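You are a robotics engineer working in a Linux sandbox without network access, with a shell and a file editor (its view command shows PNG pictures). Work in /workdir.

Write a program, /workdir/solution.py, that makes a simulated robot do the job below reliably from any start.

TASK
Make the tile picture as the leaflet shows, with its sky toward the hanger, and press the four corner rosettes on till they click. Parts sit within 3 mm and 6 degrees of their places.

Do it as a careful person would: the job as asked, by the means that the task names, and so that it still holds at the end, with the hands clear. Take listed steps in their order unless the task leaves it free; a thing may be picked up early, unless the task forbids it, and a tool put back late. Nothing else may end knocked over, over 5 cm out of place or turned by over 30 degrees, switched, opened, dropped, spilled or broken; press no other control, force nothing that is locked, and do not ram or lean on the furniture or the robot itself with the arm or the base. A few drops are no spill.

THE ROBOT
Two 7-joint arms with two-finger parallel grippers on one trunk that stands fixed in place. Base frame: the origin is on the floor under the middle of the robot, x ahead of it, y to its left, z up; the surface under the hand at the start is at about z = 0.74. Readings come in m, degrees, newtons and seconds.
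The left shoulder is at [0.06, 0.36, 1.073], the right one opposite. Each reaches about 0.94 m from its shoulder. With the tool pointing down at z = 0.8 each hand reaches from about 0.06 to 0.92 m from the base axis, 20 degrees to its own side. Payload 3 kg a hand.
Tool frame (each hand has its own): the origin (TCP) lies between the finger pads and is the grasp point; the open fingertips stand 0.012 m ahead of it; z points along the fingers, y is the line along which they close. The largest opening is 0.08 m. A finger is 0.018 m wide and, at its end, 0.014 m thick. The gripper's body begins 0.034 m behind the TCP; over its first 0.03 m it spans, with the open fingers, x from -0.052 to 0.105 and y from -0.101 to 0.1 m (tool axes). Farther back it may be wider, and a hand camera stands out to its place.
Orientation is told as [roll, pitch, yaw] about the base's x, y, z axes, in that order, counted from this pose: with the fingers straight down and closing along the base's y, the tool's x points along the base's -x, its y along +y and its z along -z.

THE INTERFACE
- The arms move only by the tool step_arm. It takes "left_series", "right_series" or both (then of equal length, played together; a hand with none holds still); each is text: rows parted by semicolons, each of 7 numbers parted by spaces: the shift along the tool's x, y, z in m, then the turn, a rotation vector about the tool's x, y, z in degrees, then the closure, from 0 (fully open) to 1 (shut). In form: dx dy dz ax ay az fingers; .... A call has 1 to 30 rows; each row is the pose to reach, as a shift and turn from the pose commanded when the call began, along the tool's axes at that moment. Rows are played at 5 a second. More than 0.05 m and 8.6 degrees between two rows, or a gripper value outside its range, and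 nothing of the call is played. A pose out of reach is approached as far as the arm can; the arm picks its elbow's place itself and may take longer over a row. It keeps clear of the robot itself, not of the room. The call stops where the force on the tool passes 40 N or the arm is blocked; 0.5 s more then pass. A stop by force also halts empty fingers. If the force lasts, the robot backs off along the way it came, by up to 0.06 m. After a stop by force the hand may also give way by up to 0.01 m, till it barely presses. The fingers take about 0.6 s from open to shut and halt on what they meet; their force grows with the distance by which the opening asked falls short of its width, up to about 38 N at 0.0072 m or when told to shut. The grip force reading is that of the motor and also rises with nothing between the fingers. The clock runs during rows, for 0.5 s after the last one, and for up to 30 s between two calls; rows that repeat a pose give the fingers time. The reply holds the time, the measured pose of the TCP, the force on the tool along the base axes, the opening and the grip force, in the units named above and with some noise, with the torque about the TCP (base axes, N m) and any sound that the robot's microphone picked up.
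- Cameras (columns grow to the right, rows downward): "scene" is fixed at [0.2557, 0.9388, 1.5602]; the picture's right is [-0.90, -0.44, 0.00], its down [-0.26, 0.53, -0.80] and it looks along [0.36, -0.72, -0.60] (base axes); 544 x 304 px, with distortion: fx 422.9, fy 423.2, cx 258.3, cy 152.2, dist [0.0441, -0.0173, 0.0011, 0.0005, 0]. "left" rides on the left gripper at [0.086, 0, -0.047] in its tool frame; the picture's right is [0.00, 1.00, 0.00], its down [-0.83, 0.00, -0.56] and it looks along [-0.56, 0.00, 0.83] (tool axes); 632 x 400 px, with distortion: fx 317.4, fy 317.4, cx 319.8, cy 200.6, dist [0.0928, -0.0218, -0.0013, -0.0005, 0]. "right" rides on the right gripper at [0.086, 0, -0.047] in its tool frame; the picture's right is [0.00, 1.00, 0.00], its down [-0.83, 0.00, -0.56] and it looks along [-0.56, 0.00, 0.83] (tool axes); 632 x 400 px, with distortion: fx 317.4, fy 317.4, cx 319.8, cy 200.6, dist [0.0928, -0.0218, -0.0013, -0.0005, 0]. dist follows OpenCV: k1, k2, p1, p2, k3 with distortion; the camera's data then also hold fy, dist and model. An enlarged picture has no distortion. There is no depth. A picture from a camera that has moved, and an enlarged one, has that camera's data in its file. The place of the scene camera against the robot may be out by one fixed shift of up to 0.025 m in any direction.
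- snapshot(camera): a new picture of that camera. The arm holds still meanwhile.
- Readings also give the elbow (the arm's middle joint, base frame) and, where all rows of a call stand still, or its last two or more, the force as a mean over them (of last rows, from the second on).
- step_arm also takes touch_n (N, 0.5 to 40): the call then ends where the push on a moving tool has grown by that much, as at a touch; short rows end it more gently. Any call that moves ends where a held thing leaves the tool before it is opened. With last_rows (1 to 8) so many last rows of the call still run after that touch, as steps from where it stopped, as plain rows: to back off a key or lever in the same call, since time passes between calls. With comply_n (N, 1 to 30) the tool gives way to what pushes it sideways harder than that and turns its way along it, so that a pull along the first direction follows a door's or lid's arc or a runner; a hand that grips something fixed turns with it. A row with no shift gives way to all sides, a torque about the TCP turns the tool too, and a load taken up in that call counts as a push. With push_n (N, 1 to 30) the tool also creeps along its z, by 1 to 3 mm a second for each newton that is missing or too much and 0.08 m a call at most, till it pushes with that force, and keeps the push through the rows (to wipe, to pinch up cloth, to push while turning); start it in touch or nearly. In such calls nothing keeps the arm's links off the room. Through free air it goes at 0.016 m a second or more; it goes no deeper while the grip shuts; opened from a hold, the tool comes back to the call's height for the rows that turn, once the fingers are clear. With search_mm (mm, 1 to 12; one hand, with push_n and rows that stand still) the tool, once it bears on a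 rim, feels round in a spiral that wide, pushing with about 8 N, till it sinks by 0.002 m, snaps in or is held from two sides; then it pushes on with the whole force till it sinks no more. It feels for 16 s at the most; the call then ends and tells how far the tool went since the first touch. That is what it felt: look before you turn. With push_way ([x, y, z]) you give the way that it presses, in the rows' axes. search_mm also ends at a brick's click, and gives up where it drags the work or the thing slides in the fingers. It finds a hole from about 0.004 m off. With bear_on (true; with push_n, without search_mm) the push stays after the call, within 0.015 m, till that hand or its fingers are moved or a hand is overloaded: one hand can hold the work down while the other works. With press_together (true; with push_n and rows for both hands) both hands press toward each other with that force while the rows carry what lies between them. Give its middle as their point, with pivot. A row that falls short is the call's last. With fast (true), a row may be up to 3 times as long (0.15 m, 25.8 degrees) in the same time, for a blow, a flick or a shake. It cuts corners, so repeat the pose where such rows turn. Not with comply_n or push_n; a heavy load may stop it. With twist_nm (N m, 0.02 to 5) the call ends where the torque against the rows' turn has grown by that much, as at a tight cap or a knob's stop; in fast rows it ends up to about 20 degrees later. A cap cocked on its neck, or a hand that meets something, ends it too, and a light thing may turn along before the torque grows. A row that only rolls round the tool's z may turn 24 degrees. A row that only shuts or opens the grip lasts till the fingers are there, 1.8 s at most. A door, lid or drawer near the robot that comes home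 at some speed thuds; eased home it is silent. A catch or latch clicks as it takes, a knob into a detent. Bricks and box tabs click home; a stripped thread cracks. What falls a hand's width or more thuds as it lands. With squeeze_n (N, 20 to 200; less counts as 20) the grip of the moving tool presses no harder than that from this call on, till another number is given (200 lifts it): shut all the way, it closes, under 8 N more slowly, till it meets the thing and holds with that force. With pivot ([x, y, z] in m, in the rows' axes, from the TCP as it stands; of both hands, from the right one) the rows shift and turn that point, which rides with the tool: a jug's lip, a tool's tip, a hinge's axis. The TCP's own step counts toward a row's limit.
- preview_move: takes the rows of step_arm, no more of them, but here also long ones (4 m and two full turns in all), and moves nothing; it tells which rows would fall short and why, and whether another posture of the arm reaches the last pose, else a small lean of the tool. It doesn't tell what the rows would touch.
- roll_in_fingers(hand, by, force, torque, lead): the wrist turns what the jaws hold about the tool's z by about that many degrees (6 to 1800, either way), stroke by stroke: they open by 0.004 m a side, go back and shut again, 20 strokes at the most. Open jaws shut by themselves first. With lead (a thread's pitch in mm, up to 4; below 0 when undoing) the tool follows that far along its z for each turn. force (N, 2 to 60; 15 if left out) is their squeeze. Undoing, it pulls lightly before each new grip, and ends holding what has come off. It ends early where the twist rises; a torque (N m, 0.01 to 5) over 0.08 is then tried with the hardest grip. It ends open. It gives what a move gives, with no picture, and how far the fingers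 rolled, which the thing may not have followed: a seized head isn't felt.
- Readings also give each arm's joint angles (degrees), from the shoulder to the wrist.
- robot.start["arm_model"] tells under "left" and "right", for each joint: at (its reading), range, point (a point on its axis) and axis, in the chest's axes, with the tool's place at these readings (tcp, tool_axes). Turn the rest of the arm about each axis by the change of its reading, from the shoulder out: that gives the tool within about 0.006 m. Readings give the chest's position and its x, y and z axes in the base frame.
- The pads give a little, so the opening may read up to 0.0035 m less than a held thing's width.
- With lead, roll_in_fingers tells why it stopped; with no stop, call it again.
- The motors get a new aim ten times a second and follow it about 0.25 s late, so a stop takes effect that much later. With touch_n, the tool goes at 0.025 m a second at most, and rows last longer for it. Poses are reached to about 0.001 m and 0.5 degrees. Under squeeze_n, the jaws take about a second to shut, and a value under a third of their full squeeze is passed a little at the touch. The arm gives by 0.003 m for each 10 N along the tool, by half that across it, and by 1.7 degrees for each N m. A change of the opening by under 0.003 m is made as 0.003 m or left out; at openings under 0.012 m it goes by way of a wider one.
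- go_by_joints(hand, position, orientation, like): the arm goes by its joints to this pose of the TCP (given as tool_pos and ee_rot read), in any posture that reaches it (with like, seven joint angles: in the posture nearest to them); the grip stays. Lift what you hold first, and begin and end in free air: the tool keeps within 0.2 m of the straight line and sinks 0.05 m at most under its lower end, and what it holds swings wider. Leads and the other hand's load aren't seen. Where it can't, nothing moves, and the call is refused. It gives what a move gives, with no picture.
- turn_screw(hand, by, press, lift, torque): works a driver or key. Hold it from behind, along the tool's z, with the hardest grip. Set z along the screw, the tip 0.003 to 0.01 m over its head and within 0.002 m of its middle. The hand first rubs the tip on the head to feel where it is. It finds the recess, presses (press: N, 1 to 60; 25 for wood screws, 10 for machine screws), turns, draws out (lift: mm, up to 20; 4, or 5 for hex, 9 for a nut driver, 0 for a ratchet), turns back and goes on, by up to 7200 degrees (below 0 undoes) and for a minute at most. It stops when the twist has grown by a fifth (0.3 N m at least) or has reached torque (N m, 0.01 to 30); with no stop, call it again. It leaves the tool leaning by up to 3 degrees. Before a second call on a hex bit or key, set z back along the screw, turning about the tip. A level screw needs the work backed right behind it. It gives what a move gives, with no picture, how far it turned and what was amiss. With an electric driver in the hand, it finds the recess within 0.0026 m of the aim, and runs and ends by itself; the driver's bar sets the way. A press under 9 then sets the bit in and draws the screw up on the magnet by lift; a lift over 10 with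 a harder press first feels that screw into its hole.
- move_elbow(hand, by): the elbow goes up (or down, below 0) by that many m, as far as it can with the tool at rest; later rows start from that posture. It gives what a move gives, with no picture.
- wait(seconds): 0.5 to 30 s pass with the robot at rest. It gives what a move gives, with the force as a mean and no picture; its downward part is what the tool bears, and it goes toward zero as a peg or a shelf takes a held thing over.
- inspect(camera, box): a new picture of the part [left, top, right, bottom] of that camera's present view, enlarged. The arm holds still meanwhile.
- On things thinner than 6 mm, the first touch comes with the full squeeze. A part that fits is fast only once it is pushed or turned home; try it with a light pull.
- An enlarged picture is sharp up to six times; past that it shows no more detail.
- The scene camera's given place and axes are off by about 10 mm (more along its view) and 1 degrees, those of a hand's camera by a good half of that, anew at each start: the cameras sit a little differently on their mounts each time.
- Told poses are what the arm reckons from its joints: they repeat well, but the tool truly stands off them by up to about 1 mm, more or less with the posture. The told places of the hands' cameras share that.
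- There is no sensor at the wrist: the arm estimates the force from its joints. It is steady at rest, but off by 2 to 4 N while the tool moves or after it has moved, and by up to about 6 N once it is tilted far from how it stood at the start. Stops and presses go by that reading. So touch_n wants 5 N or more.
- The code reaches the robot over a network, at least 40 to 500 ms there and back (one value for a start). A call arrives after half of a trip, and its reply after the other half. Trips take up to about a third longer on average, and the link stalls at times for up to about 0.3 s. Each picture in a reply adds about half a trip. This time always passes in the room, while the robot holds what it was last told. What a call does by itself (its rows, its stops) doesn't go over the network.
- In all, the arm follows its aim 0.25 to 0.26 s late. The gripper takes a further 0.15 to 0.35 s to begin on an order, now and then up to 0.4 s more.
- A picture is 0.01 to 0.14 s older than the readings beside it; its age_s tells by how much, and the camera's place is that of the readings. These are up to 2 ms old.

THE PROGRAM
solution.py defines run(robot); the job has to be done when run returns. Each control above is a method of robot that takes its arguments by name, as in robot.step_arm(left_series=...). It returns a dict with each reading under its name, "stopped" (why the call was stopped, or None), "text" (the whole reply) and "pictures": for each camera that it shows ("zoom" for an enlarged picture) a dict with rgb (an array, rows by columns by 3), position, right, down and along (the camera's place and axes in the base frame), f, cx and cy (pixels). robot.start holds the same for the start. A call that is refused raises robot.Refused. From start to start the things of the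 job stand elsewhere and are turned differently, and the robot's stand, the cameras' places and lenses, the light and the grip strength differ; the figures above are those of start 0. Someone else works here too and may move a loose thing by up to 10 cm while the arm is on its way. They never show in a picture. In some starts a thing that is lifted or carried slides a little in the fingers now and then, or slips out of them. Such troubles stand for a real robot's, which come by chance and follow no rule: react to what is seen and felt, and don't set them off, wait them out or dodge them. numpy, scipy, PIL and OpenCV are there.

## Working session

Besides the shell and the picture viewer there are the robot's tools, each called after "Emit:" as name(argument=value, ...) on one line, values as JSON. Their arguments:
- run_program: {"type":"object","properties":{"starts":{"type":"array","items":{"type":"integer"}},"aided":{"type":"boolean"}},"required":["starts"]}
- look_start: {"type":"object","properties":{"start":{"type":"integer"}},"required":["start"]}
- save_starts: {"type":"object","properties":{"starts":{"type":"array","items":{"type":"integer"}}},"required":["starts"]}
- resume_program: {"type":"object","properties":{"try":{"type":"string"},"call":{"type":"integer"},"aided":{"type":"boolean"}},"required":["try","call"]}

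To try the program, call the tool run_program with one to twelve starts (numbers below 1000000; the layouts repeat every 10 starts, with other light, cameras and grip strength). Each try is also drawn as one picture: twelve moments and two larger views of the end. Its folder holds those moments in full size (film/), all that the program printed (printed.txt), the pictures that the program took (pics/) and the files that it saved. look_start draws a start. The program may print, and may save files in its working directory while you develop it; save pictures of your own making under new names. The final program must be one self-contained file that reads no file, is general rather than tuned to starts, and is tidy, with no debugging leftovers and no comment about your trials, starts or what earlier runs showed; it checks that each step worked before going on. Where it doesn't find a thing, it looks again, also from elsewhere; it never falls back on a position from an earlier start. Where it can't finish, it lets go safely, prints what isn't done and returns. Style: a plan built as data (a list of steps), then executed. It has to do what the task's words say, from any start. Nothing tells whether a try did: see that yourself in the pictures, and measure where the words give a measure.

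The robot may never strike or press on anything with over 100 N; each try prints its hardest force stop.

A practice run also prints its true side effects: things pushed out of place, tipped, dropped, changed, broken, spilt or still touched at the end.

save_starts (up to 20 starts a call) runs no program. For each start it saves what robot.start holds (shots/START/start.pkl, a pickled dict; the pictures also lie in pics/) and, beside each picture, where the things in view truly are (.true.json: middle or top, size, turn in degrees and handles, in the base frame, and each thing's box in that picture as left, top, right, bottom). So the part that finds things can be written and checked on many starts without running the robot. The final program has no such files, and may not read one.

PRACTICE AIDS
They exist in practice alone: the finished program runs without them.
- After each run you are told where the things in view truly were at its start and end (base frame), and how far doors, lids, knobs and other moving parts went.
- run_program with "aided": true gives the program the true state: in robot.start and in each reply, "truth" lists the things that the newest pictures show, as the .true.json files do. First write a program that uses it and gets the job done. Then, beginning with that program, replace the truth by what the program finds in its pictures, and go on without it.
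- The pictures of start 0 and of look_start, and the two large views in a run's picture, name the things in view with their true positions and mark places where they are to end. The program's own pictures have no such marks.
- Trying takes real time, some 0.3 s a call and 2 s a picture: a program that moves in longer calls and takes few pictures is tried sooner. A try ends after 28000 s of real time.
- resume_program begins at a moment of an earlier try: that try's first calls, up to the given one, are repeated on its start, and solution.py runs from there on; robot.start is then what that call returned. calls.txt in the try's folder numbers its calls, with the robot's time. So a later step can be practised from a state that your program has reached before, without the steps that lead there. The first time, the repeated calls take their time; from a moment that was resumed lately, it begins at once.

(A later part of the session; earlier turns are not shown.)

```bash
cd /workdir/dev; ls; wc -l src/*.py src_v2/*.py; cat build.sh; cat ed.py
```

```text
_all.py
art.py
art_boat.npy
art_cloud.npy
art_hut.npy
art_palm.npy
art_sun.npy
art_trunk.npy
bad3.pkl
base.py
boardgeo.py
build.sh
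c1.pkl
c2.pkl
cal0.pkl
collect.py
drops.py
ed.py
far.py
far2.py
leaf.png
leaftop.png
lib.py
m.png
mkresume.py
mock.py
mont.py
o0.txt
o1.txt
parts.png
r_board.py
r_tile.py
refine.py
sheet.py
sheet0.png
sheet1.png
sheet2.png
show.py
src
src_v1
src_v2
t1.py
t_cap.py
t_det.py
t_drop.py
t_fall.py
t_pal.py
tail.py
truth.py
vis.py
    87 src/10_geometry.py
   250 src/20_kit.py
   353 src/30_vision.py
   173 src/40_hands.py
   257 src/50_world.py
   271 src/60_plan.py
   444 src/70_job.py
    87 src_v2/10_geometry.py
   235 src_v2/20_kit.py
   335 src_v2/30_vision.py
   173 src_v2/40_hands.py
   208 src_v2/50_world.py
   271 src_v2/60_plan.py
   444 src_v2/70_job.py
  3588 total
#!/bin/bash
cd /workdir/dev; cat src/*.py > ../solution.py; [ "$1" = final ] || cat tail.py >> ../solution.py; python3 -m py_compile ../solution.py && wc -l ../solution.py
def sub(f,a,b):
    f=next(x for x in __import__('glob').glob('/workdir/dev/src/*') if f in x)
    s=open(f).read(); assert s.count(a)==1,(f,a[:60],s.count(a)); open(f,'w').write(s.replace(a,b))
def cut(f,a,b,new):
    f=next(x for x in __import__('glob').glob('/workdir/dev/src/*') if f in x)
    s=open(f).read(); assert s.count(a)==1,(f,a,s.count(a)); i=s.index(a); j=s.index(b,i) if b else len(s); open(f,'w').write(s[:i]+new+s[j:])
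```

```bash
cd /workdir/dev; cat src/10_geometry.py src/20_kit.py
```

```text
"""Assemble the framed tile picture in the leaflet's order and click the four rosettes on.

Lengths are in mm and angles in degrees; a pose is a 4x4 matrix in the base frame. A twist is a
shift (mm) and a rotation vector (radians) along the axes of the pose that it is applied to.
"""
import itertools
from collections import namedtuple
from functools import cached_property

import cv2
import numpy as np
from scipy.spatial import ConvexHull
from scipy.spatial.transform import Rotation

inv = np.linalg.inv
norm = np.linalg.norm


class Trouble(Exception):
    """An attempt went wrong in a way that a new look and a new attempt may mend."""


# ---------------------------------------------------------------- poses

def frame(x=0.0, y=0.0, z=0.0, roll=0.0, pitch=0.0, yaw=0.0):
    pose = np.eye(4)
    pose[:3, :3] = Rotation.from_euler("xyz", [roll, pitch, yaw], degrees=True).as_matrix()
    pose[:3, 3] = x, y, z
    return pose


def apply(pose, points):
    return np.asarray(points) @ pose[:3, :3].T + pose[:3, 3]


def from_twist(twist):
    twist = np.asarray(twist, float)
    pose = np.tile(np.eye(4), twist.shape[:-1] + (1, 1))
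    pose[..., :3, :3] = Rotation.from_rotvec(twist[..., 3:]).as_matrix()
    pose[..., :3, 3] = twist[..., :3]
    return pose


def to_twist(pose):
    return np.r_[pose[:3, 3], Rotation.from_matrix(pose[:3, :3]).as_rotvec()]


def adjoint(pose):
    """Maps a twist along the axes of pose to one about the base's origin."""
    turn = pose[:3, :3]
    return np.block([[turn, np.cross(pose[:3, 3], turn.T).T], [np.zeros((3, 3)), turn]])


def spread(x, y, z, roll, pitch, yaw):
    """Standard deviations or ranges of a twist, given in mm and degrees."""
    return np.maximum(np.r_[x, y, z, np.radians([roll, pitch, yaw])], 1e-6)


def wrap(angle, period=360.0):
    return (angle + period / 2) % period - period / 2


def heading(pose):
    return np.degrees(np.arctan2(pose[1, 0], pose[0, 0]))


def tilt(pose):
    return np.degrees(np.arccos(np.clip(pose[2, 2], -1, 1)))


def distance(a, b):
    return norm(a[:2, 3] - b[:2, 3])


def close_to(a, b, shift, turn):
    twist = to_twist(inv(a) @ b)
    return norm(twist[:3]) < shift and np.degrees(norm(twist[3:])) < turn


def grid(*axes):
    return np.stack(np.meshgrid(*axes, indexing="ij"), -1).reshape(-1, len(axes))


def span(low, high, step):
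    return np.linspace(low, high, int(np.ceil((high - low) / step)) + 1)


# ---------------------------------------------------------------- the kit

COLOURS = {
    "table": (85, 140, 140), "wood": (180, 150, 89), "brown": (106, 69, 46),
    "gold": (138, 110, 34), "olive": (78, 80, 22), "card": (130, 134, 116), "zenith": (94, 158, 196),
    "sky": (125, 179, 202), "haze": (157, 196, 206), "sun": (218, 208, 70),
    "leaf": (58, 133, 64), "bark": (118, 84, 52), "white": (206, 213, 202),
    "sea": (56, 150, 150), "sand": (207, 198, 130), "red": (180, 60, 47),
}
COLOUR_INDEX = {name: i for i, name in enumerate([*COLOURS, "other"])}
BEVEL = 0.1    # the rounded edges of a box show this far inside it


def oval(x, y, rx, ry, start=0, end=360):
    angle = np.radians(span(start, end, 15))[:-1 if end - start == 360 else None]
    return np.c_[x + rx * np.cos(angle), y + ry * np.sin(angle)]


def oblong(x0, y0, x1, y1):
    return np.array([(x0, y0), (x1, y0), (x1, y1), (x0, y1)], float)


def prism(outline, z0, z1):
    return np.array([(x, y, z) for z in (z0, z1) for x, y in outline])


class Shape:
    """Convex solids, the edges that show in a picture, and coloured points on the surface."""

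    def __init__(self, name, height, symmetry=360, toppled=()):
        self.name, self.height, self.symmetry = name, height, symmetry
        self.rests = [frame(), *toppled]    # the ways in which it can lie
        self.solids, self.planes, self.posts = [], [], []
        self.edges = np.zeros((0, 6))   # point, direction
        self.skin = np.zeros((0, 7))    # point, normal, colour index

    def solid(self, corners):
        self.solids.append(np.asarray(corners, float))
        self.planes.append(np.unique(ConvexHull(corners).equations.round(6), axis=0))

    def line(self, a, b):
        a, b = np.array(a, float), np.array(b, float)
        count = int(np.clip(norm(b - a) / 2, 1, 36))
        along = (np.arange(count)[:, None] + 0.5) / count
        direction = np.tile((b - a) / norm(b - a), (count, 1))
        self.edges = np.vstack([self.edges, np.c_[a + along * (b - a), direction]])

    def loop(self, outline, z):
        for a, b in zip(outline, np.roll(outline, -1, axis=0)):
            self.line((*a, z), (*b, z))

    def paint(self, points, normal, colour):
        index = [COLOUR_INDEX[c] for c in np.broadcast_to(colour, len(points))]
        normals = np.broadcast_to(normal, (len(points), 3))
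        self.skin = np.vstack([self.skin, np.c_[points, normals, index]])

    def box(self, low, high, colour, step, top=True, undercut=0.45):
        low, high = np.array(low, float), np.array(high, float)
        self.solid(grid(*zip(low, high)))
        corners = grid(*zip(low + BEVEL + (0, 0, undercut), high - BEVEL))
        for a, b in itertools.combinations(corners, 2):
            if np.count_nonzero(a != b) == 1:
                self.line(a, b)
        cells = np.maximum(1, np.round((high - low) / step))
        middles = [l + (np.arange(n) + 0.5) * (h - l) / n for l, h, n in zip(low, high, cells)]
        for axis, side in itertools.product(range(3), (-1, 1)):
            if top or (axis, side) != (2, 1):
                face = list(middles)
                face[axis] = [(high if side > 0 else low)[axis]]
                self.paint(grid(*face), side * np.eye(3)[axis], colour)

    def post(self, x, y, radius, z0, z1):
        self.solid(prism(oval(x, y, radius, radius)[::2], z0, z1))
        self.posts.append((x, y, radius, z0, z1))

    @cached_property
    def corners(self):
        return np.vstack(self.solids)

    @cached_property
    def radius(self):
        return norm(self.corners[:, :2], axis=1).max()

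    @cached_property
    def middle(self):
        return np.array([0, 0, self.height / 2])

    def resting(self, turn):
        """The pose in which the shape, turned so, stands on z = 0 with its middle over the origin."""
        return frame(*-apply(turn, self.middle)[:2], -apply(turn, self.corners)[:, 2].min()) @ turn

    def halo(self, turn):
        """Skin points just outside the body, turned so, where none of its colours should show."""
        body = np.vstack(self.solids[:2]) @ turn.T
        outline, up, found = body[ConvexHull(body[:, :2]).vertices] * (1, 1, 0), np.eye(3)[2], []
        for a, b in zip(outline, np.roll(outline, -1, axis=0)):
            out, count = np.cross(b - a, up) / norm(b - a), min(round(norm(b - a) / 3.5), 6)
            for point in (a + (i + 0.5) / count * (b - a) + 3 * out for i in range(count)):
                found += [(point + body[:, 2].min() * up, 0.7 * (up + out)),
                          (point + body[:, 2].max() * up, 0.7 * (up - out))]
        return np.c_[(np.array(found) @ turn).reshape(-1, 6), np.full(len(found), COLOUR_INDEX["other"])]

    def edges_from(self, eye):
        """The fixed edges and the flanks of the round posts as they show from eye."""
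        found = [self.edges]
        for x, y, radius, z0, z1 in self.posts:
            across = np.array([y - eye[1], eye[0] - x])
            across *= radius / max(norm(across), 1e-6)
            found.append([(x + side * across[0], y + side * across[1], z, 0, 0, 1)
                          for side in (-1, 1) for z in span(z0 + 1, z1 - 1, 1.5)])
        return np.vstack(found)


TILE, TILE_HEIGHT = 24.0, 10.0            # half side, thickness
RECESS, RIM, FLOOR = (73.15, 48.9), 12.7, 10.7
RAIL, RAIL_HEIGHT, LIP = 10.0, 18.0, 3.0  # half width, height, overhang of the gold lip
RAIL_LINE = (RECESS[0] + RAIL, RECESS[1] + RAIL)
DOWEL = (43.9, 29.35)                     # from the middle of a long and of a short side
PEG_RADIUS, DOWEL_HEIGHT, PIN_HEIGHT = 3.0, 7.7, 10.0
FOOT, FOOT_HEIGHT, HEAD, HEAD_TOP, KNOB_TOP = 9.5, 18.4, 14.0, 28.0, 31.2

SKY = [("haze", oblong(-24, -24, 24, 24)), ("sky", oblong(-24, -8, 24, 24)),
       ("zenith", oblong(-24, 8, 24, 24))]
SEA = [("haze", oblong(-24, -24, 24, 24)), ("sea", oblong(-24, -24, 24, 21))]
ART = {
    "sun": SKY + [("sun", oval(-0.2, -1.4, 18.9, 18.9))],
    "palm": SKY + [
        ("leaf", [(-24, -17.9), (-21, -10.1), (-15.2, -3.4), (-24, -3), (-20, 2.1), (-13.1, 5.1),
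                  (-17.6, 10.4), (-11, 11.6), (-5.9, 10.9), (-4.9, 14.2), (-2.2, 16.4), (1.8, 14),
                  (3.2, 10.4), (7.6, 12.4), (15.9, 11.9), (11, 5.4), (17.8, 3.3), (24, -2.8),
                  (14.8, -3.4), (20.4, -9.8), (24, -17.8), (14.2, -13.2), (4.4, -5.7), (-4.1, -4.9),
                  (-13.6, -12.7)]),
        ("bark", [(-2.4, -24), (3.7, -24), (1.7, -0.8), (-2.4, -1.5)]),
        ("bark", oval(-2.6, -5.1, 3.4, 3.4)), ("bark", oval(3.8, -7, 3.3, 3.3))],
    "cloud": SKY + [("white", oval(-7.6, 7.2, 9.1, 5.4)), ("white", oval(0.8, 9.6, 8.9, 7.9)),
                    ("white", oval(10.1, 6.7, 8.2, 5))],
    "boat": SEA + [("sand", [(14.9, -24), (24, -24), (24, -4.1)]),
                   ("white", [(-2.7, 17.7), (9.2, -2.6), (-2.5, -2.6)]),
                   ("white", [(-3.8, 12.9), (-3.9, -2.6), (-12.2, -2.6)]),
                   ("bark", [(-14.4, -3.8), (10.8, -3.8), (6, -9.6), (-9.6, -9.6)])],
    "trunk": SEA + [("sand", [(-24, -24), (24, -24), (24, 15.9), (-11.9, 12.4), (-22, 0.7),
                              (-24, -3.8)]),
                    ("bark", [(-7.3, -17.4), (2.8, -17.4), (4.2, 14.1), (3.6, 24), (-2.2, 24),
                              (-2.5, 13)]),
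                    ("bark", oval(-13.5, -15.9, 3.1, 3.1)), ("bark", oval(11.8, -13, 3.1, 3.1))],
    "hut": SEA + [("sand", [(-24, -24), (24, -24), (24, 14.5), (-19, 16.4), (-24, 16.1)]),
                  ("red", [(-17, -18.2), (17, -18.2), (17, 5.7), (20.8, 5.7), (0, 21), (-20.8, 5.7),
                           (-17, 5.7)]),
                  ("white", oblong(-4.9, -18.2, 4.9, -0.8))],
}


def art_colours(layers, points):
    names = np.full(len(points), "card", dtype=object)
    for colour, outline in layers:
        contour = np.asarray(outline, np.float32)
        names[[cv2.pointPolygonTest(contour, (x, y), False) >= 0 for x, y in points]] = colour
    return names


def tile_shape(name):
    shape, layers = Shape(name + " tile", TILE_HEIGHT), ART[name]
    for colour, outline in layers:
        if colour not in ("haze", "sky", "zenith"):
            shape.loop(np.asarray(outline, float), TILE_HEIGHT)
    points, across = shape.edges[:, :2], np.cross(shape.edges[:, 3:], (0, 0, 0.5))[:, :2]
    shows = art_colours(layers, points + across) != art_colours(layers, points - across)
    shape.edges = shape.edges[shows & (abs(points).max(axis=1) < TILE - 1.5)]
    shape.box((-TILE, -TILE, 0), (TILE, TILE, TILE_HEIGHT), "card", 10, top=False)
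    points = grid(span(-21.5, 21.5, 4.3), span(-21.5, 21.5, 4.3), [TILE_HEIGHT])
    shape.paint(points, (0, 0, 1), art_colours(layers, points[:, :2]))
    return shape


def rail_shape(name, half_length, half_lip):
    """The gold lip is on the side of -y."""
    shape = Shape(name, RAIL_HEIGHT, toppled=[frame(roll=-90), frame(roll=90), frame(roll=180),
                                              frame(pitch=90), frame(pitch=-90)])
    shape.box((-half_length, -RAIL, 0), (half_length, RAIL, RAIL_HEIGHT), "brown", 8)
    shape.box((-half_lip, -RAIL - LIP, 8.4), (half_lip, -RAIL, 15.8), "gold", 8, undercut=0)
    shape.edges = shape.edges[~np.isclose(shape.edges[:, 1], -RAIL - BEVEL)]
    behind_lip = (shape.skin[:, 1] == -RAIL) & (abs(shape.skin[:, 2] - 12) < 4)
    shape.skin = shape.skin[~behind_lip]
    return shape


def rosette_shape():
    shape = Shape("rosette", HEAD_TOP, symmetry=90,
                  toppled=[frame(roll=75), frame(roll=161), frame(roll=161) @ frame(yaw=45)])
    shape.box((-FOOT, -FOOT, 0), (FOOT, FOOT, FOOT_HEIGHT), "brown", 7, top=False)
    shape.post(0, 0, HEAD + 0.2, FOOT_HEIGHT, HEAD_TOP)
    shape.solid(prism(oval(0, 0, 3.2, 3.2)[::3], HEAD_TOP, KNOB_TOP))
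    lobes = oval(0, 0, 1, 1) * np.tile([HEAD + 0.45, HEAD - 0.4], 12)[:, None]
    shape.loop(lobes, FOOT_HEIGHT)
    shape.loop(lobes, HEAD_TOP - 0.3)
    for radius in (4, 8, 12):
        ring = oval(0, 0, radius, radius)[::12 // radius + 1]
        shape.paint(np.c_[ring, np.full(len(ring), HEAD_TOP)], (0, 0, 1), "gold")
    ring = np.c_[oval(0, 0, 1, 1)[::2], np.zeros(12)]
    shape.paint(HEAD * ring + (0, 0, 23), ring, "gold")
    shape.paint((HEAD - 1) * ring + (0, 0, FOOT_HEIGHT), (0, 0, -1), "gold")
    return shape


def board_shape():
    """The origin is the middle of the underside, and the hanger is on the side of +y."""
    shape = Shape("board", RIM)
    x, y = RAIL_LINE[0] + RAIL, RAIL_LINE[1] + RAIL
    shape.box((-x, -y, 0), (x, y, RIM), "wood", 14, undercut=0.9)
    shape.loop(oblong(-RECESS[0] - 0.2, -RECESS[1] - 0.2, RECESS[0] + 0.2, RECESS[1] + 0.2), RIM - 0.2)
    pegs = [((DOWEL[0], RAIL_LINE[1]), DOWEL_HEIGHT), ((RAIL_LINE[0], DOWEL[1]), DOWEL_HEIGHT),
            (RAIL_LINE, PIN_HEIGHT)]
    for (place, height), sign in itertools.product(pegs, grid((-1, 1), (-1, 1))):
        shape.post(*(sign * place), PEG_RADIUS, RIM, RIM + height)
        shape.loop(oval(*(sign * place), PEG_RADIUS, PEG_RADIUS)[::3], RIM)
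    shape.solid(prism(oval(0, y + 11.3, 11, 11)[::3], 0, 3))
    shape.loop(oval(0, y + 11.3, 11.1, 11.1)[::2], 3)
    ring = oval(0, y + 11.3, 8, 8)[::2]
    shape.paint(np.c_[ring, np.full(len(ring), 3)], (0, 0, 1), "gold")
    return shape


BOARD, ROSETTE = board_shape(), rosette_shape()
TILES = {name: tile_shape(name) for name in ART}
LONG_RAIL, SHORT_RAIL = rail_shape("long rail", 72.9, 71.3), rail_shape("short rail", 48.6, 42.6)


def is_tile(shape):
    return shape in TILES.values()


class Thing:
    def __init__(self, shape, pose):
        self.shape, self.pose = shape, pose

    def points(self):
        return apply(self.pose, self.shape.corners)

    @property
    def middle(self):
        return apply(self.pose, self.shape.middle)


def shift_group(group, pose):
    """Put the first thing at pose; the others keep their places on it."""
    change = pose @ inv(group[0].pose)
    for thing in group:
        thing.pose = change @ thing.pose
```

```bash
cd /workdir/dev; cat src/30_vision.py
```

```text
# ---------------------------------------------------------------- seeing

CONTRAST = np.array([[0.8, -0.8, 0.0], [0.0, 0.6, -0.6], [0.3, 0.4, 0.2]], np.float32)
HUE_TOLERANCE = np.array([0.17, 0.26, 0.55], np.float32)


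def hue(rgb):
    r, g, b = np.moveaxis(np.log(np.asarray(rgb, np.float32) + 12), -1, 0)
    return np.stack([r - g, g - b, (r + g + b) / 3], -1) / HUE_TOLERANCE


def camera_pose(picture):
    axes = np.column_stack([picture["right"], picture["down"], picture["along"]])
    pose = frame(*(1000 * np.asarray(picture["position"])))
    pose[:3, :3] = Rotation.from_matrix(axes).as_matrix()
    return pose


class View:
    """A picture, the pose of its camera, and the things that rode on the hand when it was taken."""

    def __init__(self, picture, pose, riders=()):
        self.rgb, self.pose, self.riders = np.asarray(picture["rgb"]), pose, list(riders)
        self.focal = np.array([picture["f"], picture.get("fy", picture["f"])], np.float32)
        self.centre = np.array([picture["cx"], picture["cy"]], np.float32)
        self.dist = np.array(picture.get("dist", np.zeros(5)), np.float32)
        self.size = np.array(self.rgb.shape[1::-1])

    @cached_property
    def contrast(self):
        return cv2.GaussianBlur(self.rgb.astype(np.float32) @ CONTRAST.T, (0, 0), 0.8)

    @cached_property
    def likeness(self):
        """For each known colour, how well each pixel matches it; the table sets the white balance."""
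        hues = hue(cv2.GaussianBlur(self.rgb.astype(np.float32), (0, 0), 0.8))
        table = hue(COLOURS["table"])
        near = norm(hues - table, axis=2) < 2.2
        if near.any():
            hues += table - np.median(hues[near], axis=0)
        maps = {name: 1 / (1 + 0.25 * ((hues - hue(rgb)) ** 2).sum(axis=2)) ** 2
                for name, rgb in COLOURS.items()}
        maps["gold"] = np.maximum(maps["gold"], 0.8 * maps["olive"])    # where it mirrors the table
        return np.stack(list(maps.values()))

    def pixels(self, local):
        depth = np.maximum(local[..., 2], 1e-3)
        x, y = local[..., 0] / depth, local[..., 1] / depth
        k1, k2, p1, p2, k3 = self.dist
        r = np.minimum(x * x + y * y, 2.5)
        gain = 1 + r * (k1 + r * (k2 + r * k3))
        bent = [x * gain + 2 * p1 * x * y + p2 * (r + 2 * x * x),
                y * gain + 2 * p2 * x * y + p1 * (r + 2 * y * y)]
        return np.stack(bent, -1) * self.focal + self.centre

    def project(self, points):
        return self.pixels(apply(inv(self.pose), points))

    def inside(self, pixels, border=3):
        return ((pixels >= border) & (pixels < self.size - 1 - border)).all(axis=-1)

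    def on_plane(self, pixels, z):
        (fx, fy), (cx, cy) = self.focal, self.centre
        matrix = np.array([[fx, 0, cx], [0, fy, cy], [0, 0, 1]], float)
        flat = cv2.undistortPoints(np.asarray(pixels, float)[:, None], matrix, self.dist)[:, 0]
        rays = np.c_[flat, np.ones(len(flat))] @ self.pose[:3, :3].T
        eye = self.pose[:3, 3]
        return eye + rays * ((z - eye[2]) / np.minimum(rays[:, 2], -0.05))[:, None]

    def hidden(self, points, thing, margin):
        """Which points the thing, grown by margin, hides from the camera."""
        local = inv(thing.pose)
        eye = apply(local, self.pose[:3, 3])
        rays = apply(local, points) - eye
        hidden = np.zeros(len(rays), bool)
        passes = norm(np.cross(rays, eye), axis=1) / norm(rays, axis=1)
        near = np.flatnonzero(passes < norm(thing.shape.corners, axis=1).max() + 2)
        for planes in thing.shape.planes if len(near) else ():
            rate = rays[near] @ planes[:, :3].T
            meet = (margin - planes[:, 3] - planes[:, :3] @ eye) / np.where(rate == 0, 1e-9, rate)
            enter = np.where(rate < 0, meet, 0).max(axis=1)
            hidden[near] |= enter < np.minimum(np.where(rate >= 0, meet, 1).min(axis=1), 1)
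        return hidden

    def visible(self, points, thing, others):
        shows = self.inside(self.project(points))
        for other in [thing] + [t for t in list(others) + self.riders if t is not thing]:
            if shows.any():
                shows[shows] = ~self.hidden(points[shows], other, -0.4 if other is thing else 0.6)
        return shows

    def shows(self, thing):
        """Whether the thing lies within the picture, and not behind the fingers."""
        points = thing.points()
        return (self.inside(self.project(points)).mean() > 0.9
                and np.any([self.hidden(points, t, 0) for t in self.riders], axis=0).mean() < 0.5)

    def outline(self, thing, grow):
        """A mask of the pixels that the thing covers."""
        mask = np.zeros(self.rgb.shape[:2], np.uint8)
        for solid in thing.shape.solids:
            pixels = np.clip(self.project(apply(thing.pose, solid)), -4000, 4000)
            cv2.fillConvexPoly(mask, cv2.convexHull(pixels.round().astype(np.int32)), 1)
        return cv2.dilate(mask, np.ones((2 * grow + 1,) * 2, np.uint8)) > 0


class Edges:
    """The picture's contrast across each visible edge point of a group of things."""

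    STEP = 0.5

    def __init__(self, view, group, others, reach):
        found, weights = [], []
        for thing in group:
            edges = thing.shape.edges_from(apply(inv(thing.pose), view.pose[:3, 3]))
            edges = np.c_[apply(thing.pose, edges[:, :3]), edges[:, 3:] @ thing.pose[:3, :3].T]
            found.append(edges[view.visible(edges[:, :3], thing, {*group, *others})])
            weights.append(np.full(len(found[-1]), 1.0 if thing is group[0] else 0.3))
        points, directions = np.hsplit(np.vstack(found), 2)
        self.weight, self.count = np.concatenate(weights), len(points)
        if not self.count:
            return
        pixels = view.project(points)
        slopes = np.stack([view.project(points + 0.1 * e) - pixels for e in np.eye(3)], 2) / 0.1
        along = np.einsum("nij,nj->ni", slopes, directions)
        self.weight *= np.minimum(norm(along, axis=1) / norm(slopes[:, 0], axis=1), 1)
        along /= np.maximum(norm(along, axis=1), 1e-9)[:, None]
        across = along[:, ::-1] * (-1, 1)
        pull = np.einsum("ni,nij->nj", across, slopes)
        self.jacobian = np.c_[pull, np.cross(points, pull)]
        offsets = np.arange(-reach - 1, reach + 1 + self.STEP / 2, self.STEP)
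        profile = 0
        for aside in (-1.2, 0, 1.2):
            at = (pixels + aside * along)[:, None] + offsets[:, None] * across[:, None]
            profile = profile + cv2.remap(view.contrast, at.astype(np.float32), None,
                                          cv2.INTER_CUBIC, borderMode=cv2.BORDER_REPLICATE) / 3
        self.offsets = offsets[1:-1]
        self.slope = norm(profile[:, 2:] - profile[:, :-2], axis=2)

    def peaks(self, width):
        """Offset and strength of the likeliest edge near each point; strength 0 where none is."""
        left, middle, right = self.slope[:, :-2], self.slope[:, 1:-1], self.slope[:, 2:]
        strength = np.where((middle >= left) & (middle >= right), middle ** 2 / (middle ** 2 + 16), 0)
        near = np.exp(-0.5 * (self.offsets[1:-1] / width) ** 2)
        at = np.arange(self.count), np.argmax(strength * np.sqrt(middle) * near, axis=1)
        bend = np.minimum(left[at] - 2 * middle[at] + right[at], -1e-6)
        part = np.clip(0.5 * (left[at] - right[at]) / bend, -0.5, 0.5)
        return self.offsets[1:-1][at[1]] + self.STEP * part, strength[at]

    def equations(self, width):
        """Robust normal equations for a twist of the group about the base's origin."""
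        if not self.count:
            return np.zeros((6, 6)), np.zeros(6)
        offset, strength = self.peaks(width)
        weight = self.weight * strength / (1 + (2 * offset / width) ** 2)
        weighted = self.jacobian.T * weight
        return weighted @ self.jacobian, weighted @ offset

    def votes(self, twists):
        """How much edge lies under the points after each of these twists."""
        if not self.count:
            return np.zeros(len(twists))
        wide = cv2.blur(self.slope, (13, 1))
        ridge = self.weight[:, None] * np.maximum(self.slope - 0.7 * wide, 0) / (wide + 3)
        ridge = np.pad(cv2.GaussianBlur(ridge, (7, 1), 1.5), ((0, 0), (1, 1)))
        moved = twists.astype(np.float32) @ self.jacobian.T.astype(np.float32)
        column = np.clip((moved - self.offsets[0]) / self.STEP + 1.5, 0, ridge.shape[1] - 1)
        return ridge[np.arange(self.count), column.astype(np.int32)].sum(axis=1)


def edge_support(group, views, others):
    """The share of the visible edge points that have an edge under them, and their number."""
    hits = total = 0.0
    for edges in (Edges(view, group, others, 3) for view in views):
        if edges.count:
            offset, strength = edges.peaks(1.5)
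            hits += (edges.weight * strength / (1 + (offset / 1.2) ** 4)).sum()
            total += edges.weight.sum()
    return hits / max(total, 1.0), total


def pixels_per_mm(thing, views):
    return max(view.focal[0] / norm(view.pose[:3, 3] - thing.pose[:3, 3]) for view in views)


def search_edges(group, views, others, ranges, hold=np.eye(4)):
    """Move the group to the best of a grid of poses; ranges is non-zero along up to three axes.

    The axes are the group's own or, given its pose in a tool as hold, the tool's.
    """
    lead = group[0]
    axes = lead.pose @ inv(hold)
    lever = np.r_[1, 1, 1, [lead.shape.radius] * 3]
    travel = ranges * lever * pixels_per_mm(lead, views)
    counts = np.where(travel > 0.5, np.clip(np.ceil(travel / 1.2), 2, 10), 0).astype(int)
    twists = grid(*[np.arange(-n, n + 1) * r / max(n, 1) for n, r in zip(counts, ranges)])
    reach = int(min(norm(travel) + 4, 60))
    about_origin = twists @ adjoint(axes).T
    votes = sum(Edges(view, group, others, reach).votes(about_origin) for view in views)
    votes = votes * (1 - 0.03 * ((twists / ranges) ** 2).sum(axis=1))
    if votes.max() > 0:
        shift_group(group, axes @ from_twist(twists[np.argmax(votes)]) @ hold)


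def fit_edges(group, views, others, doubt, hold=np.eye(4)):
    """Settle the group on the edges in the views; doubt is its spread about its present pose."""
    axes = expected = group[0].pose @ inv(hold)
    widest = np.clip(1.3 * pixels_per_mm(group[0], views), 2.5, 4)
    for width in (*np.geomspace(widest, 1, 5), 1):
        local = adjoint(axes)
        matrix = np.diag(doubt ** -2.0)
        vector = matrix @ to_twist(inv(axes) @ expected)
        for view in views:
            h, g = Edges(view, group, others, int(2 * width + 1)).equations(width)
            matrix, vector = matrix + local.T @ h @ local, vector + local.T @ g
        axes = axes @ from_twist(np.linalg.solve(matrix, vector))
        shift_group(group, axes @ hold)
    return edge_support(group, views, others)


def group_skin(group):
    """The coloured points of a group in the frame of its first thing, less the covered ones."""
    skin = np.vstack([group[0].shape.skin, group[0].shape.halo(group[0].pose[:3, :3])])
    for thing in group[1:]:
        pose, more = inv(group[0].pose) @ thing.pose, thing.shape.skin[::3]
        local = apply(inv(pose), skin[:, :3])
        under = (abs(local[:, :2]) < abs(thing.shape.corners[:, :2]).max(axis=0)).all(axis=1)
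        more = np.c_[apply(pose, more[:, :3]), more[:, 3:6] @ pose[:3, :3].T, more[:, 6]]
        skin = np.vstack([skin[~under], more])
    return skin.astype(np.float32)


def colour_maps(skin, view, taken=()):
    """The view's likeness to each colour and, last, to none of the skin's; taken things are blank."""
    likeness = view.likeness.copy()
    for thing in taken:
        likeness[:, view.outline(thing, 1)] = 0
    own = [i for i in np.unique(skin[:, 6]).astype(int) if i < len(COLOURS)]
    ground = likeness[[COLOUR_INDEX[c] for c in ("table", "wood") if COLOUR_INDEX[c] not in own]]
    other = likeness[own].max(axis=0)
    other = 1 - other / (other + ground.max(axis=0) + 0.05)
    maps = np.concatenate([likeness, other[None]])
    maps[:, [0, -1]] = maps[:, :, [0, -1]] = 0.3
    return maps


def colour_scores(skin, poses, view, likeness):
    """For each pose, how well the colours of the points that face the camera match the picture."""
    colour = skin[:, 6].astype(int)
    rarity = np.bincount(colour)[colour].astype(np.float32) ** -0.3
    scores = []
    for chunk in np.array_split((inv(view.pose) @ poses).astype(np.float32), len(poses) // 2000 + 1):
        turn = chunk[:, :3, :3].transpose(0, 2, 1)
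        points = skin[:, :3] @ turn + chunk[:, None, :3, 3]
        toward = -chunk[:, :3, 3] / norm(chunk[:, :3, 3], axis=1)[:, None]
        weight = np.maximum(np.einsum("pij,pj->pi", turn, toward) @ skin[:, 3:6].T, 0) ** 2 * rarity
        pixels = np.clip(view.pixels(points) + 0.5, 0, view.size - 1).astype(np.int32)
        match = likeness[colour, pixels[..., 1], pixels[..., 0]]
        scores.append((match * weight).sum(axis=1) / np.maximum(weight.sum(axis=1), 1e-6))
    return np.concatenate(scores)


def climb(pose, middle, score, steps, sizes):
    """The best pose, and its score, that ever smaller random steps about the point middle lead to."""
    random = np.random.default_rng(1)
    for size in sizes:
        twists = random.normal(size=(120, 6)) * size * steps
        twists[0] = 0
        pivot = frame(*apply(pose, middle))
        near = pivot @ from_twist(twists) @ inv(pivot) @ pose
        scores = score(near)
        pose = near[np.argmax(scores)]
    return scores.max(), pose


def colour_candidates(shape, skin, view, likeness, rest, count):
    """Poses at which the skin's colours fit the picture, with the shape lying as in the pose rest."""
    seeds = cv2.blur(likeness[-1], (11, 11)) < 0.4
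    if not seeds.any():
        return []
    cell = max(4.0, shape.radius / 14)
    places = view.on_plane(np.argwhere(seeds)[::2, ::-1], apply(rest, shape.corners)[:, 2].max())
    places = np.unique((places[:, :2] / cell).round(), axis=0) * cell
    places = places[norm(places - view.pose[:2, 3], axis=1) < 520]
    if not len(places):
        return []
    yaws = range(0, shape.symmetry if tilt(rest) < 1 else 360, 15 if shape.radius < 40 else 10)
    poses = np.tile([frame(yaw=yaw) @ rest for yaw in yaws], (len(places), 1, 1))
    poses[:, :2, 3] += np.repeat(places, len(yaws), axis=0)
    scores = colour_scores(np.random.default_rng(0).permutation(skin)[:130], poses, view, likeness)
    found = []
    while len(found) < count and scores.max() > 0.35:
        pose = poses[np.argmax(scores)]
        scores[norm(poses[:, :2, 3] - pose[:2, 3], axis=1) < 0.7 * shape.radius] = 0
        found.append(climb(pose, shape.middle, lambda near: colour_scores(skin, near, view, likeness),
                           spread(cell, cell, 0, 0, 0, 7), (1, 0.7, 0.4, 0.2)))
    return sorted(found, key=lambda pair: -pair[0])


def tumble(part, skin, maps, eye):
    """Fit a part by its colours in all six ways, starting somewhere on its line of sight from eye."""
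    def score(poses):
        return np.average([colour_scores(skin, poses, view, maps[view]) for view in maps], axis=0,
                          weights=[pixels_per_mm(part, [view]) for view in maps])

    ray = (eye - part.middle) / (eye - part.middle)[2]
    starts = np.array([frame(*(height * ray)) @ part.pose for height in range(0, 36, 5)])
    fit, part.pose = climb(starts[np.argmax(score(starts))], part.shape.middle, score,
                           spread(2.5, 2.5, 2.5, 9, 9, 6), (1, 1, 0.7, 0.7, 0.5, 0.4, 0.3, 0.2))
    return fit


def colour_match(group, views):
    """How well the group's colours match, over the views that hold it."""
    skin, pose = group_skin(group), group[0].pose
    seen = [view for view in views if view.inside(view.project(pose[:3, 3]), 10)]
    return np.mean([colour_scores(skin, pose[None], v, colour_maps(skin, v))[0] for v in seen] or [0.0])


def fills_its_length(rail, view):
    """Whether both ends of the rail are as brown as the rest, as those of a shorter one are not."""
    skin = rail.shape.skin[rail.shape.skin[:, 6] == COLOUR_INDEX["brown"]]
    along, maps = skin[:, 0] / skin[:, 0].max(), colour_maps(skin, view)
    *ends, middle = [colour_scores(skin[zone], rail.pose[None], view, maps)[0]
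                     for zone in (along < -0.75, along > 0.75, abs(along) < 0.5)]
    return min(ends) > 0.65 * middle


def look_alikes(shape):
    """The turns of a shape that leave its outline nearly as it was."""
    if shape is ROSETTE:
        return [frame(yaw=yaw) for yaw in range(0, 90, 15)]
    if is_tile(shape):
        return [frame(yaw=yaw) for yaw in range(0, 360, 90)]
    return [frame(), frame(yaw=180)]


def settle(group, views, others, play, doubt, any_turn=True):
    """Fit a group that lies within play of its pose. Returns its edge support and colour match."""
    lead, start, results = group[0], group[0].pose, []
    for turn in look_alikes(lead.shape) if any_turn else [frame()]:
        shift_group(group, start @ turn)
        level = inv(frame(*lead.middle[:2], start[2, 3], yaw=heading(lead.pose))) @ lead.pose
        ranges = spread(play, play, 0, 0, 0, min(8, 80 * play / lead.shape.radius))
        search_edges(group, views, others, ranges, level)
        support, points = fit_edges(group, views, others, doubt, level)
        support *= min(1.0, points / 25)
        results.append((support, colour_match(group, views), lead.pose))
    support, colour, pose = max(results, key=lambda r: r[0] + r[1])
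    shift_group(group, pose)
    return support, colour
```

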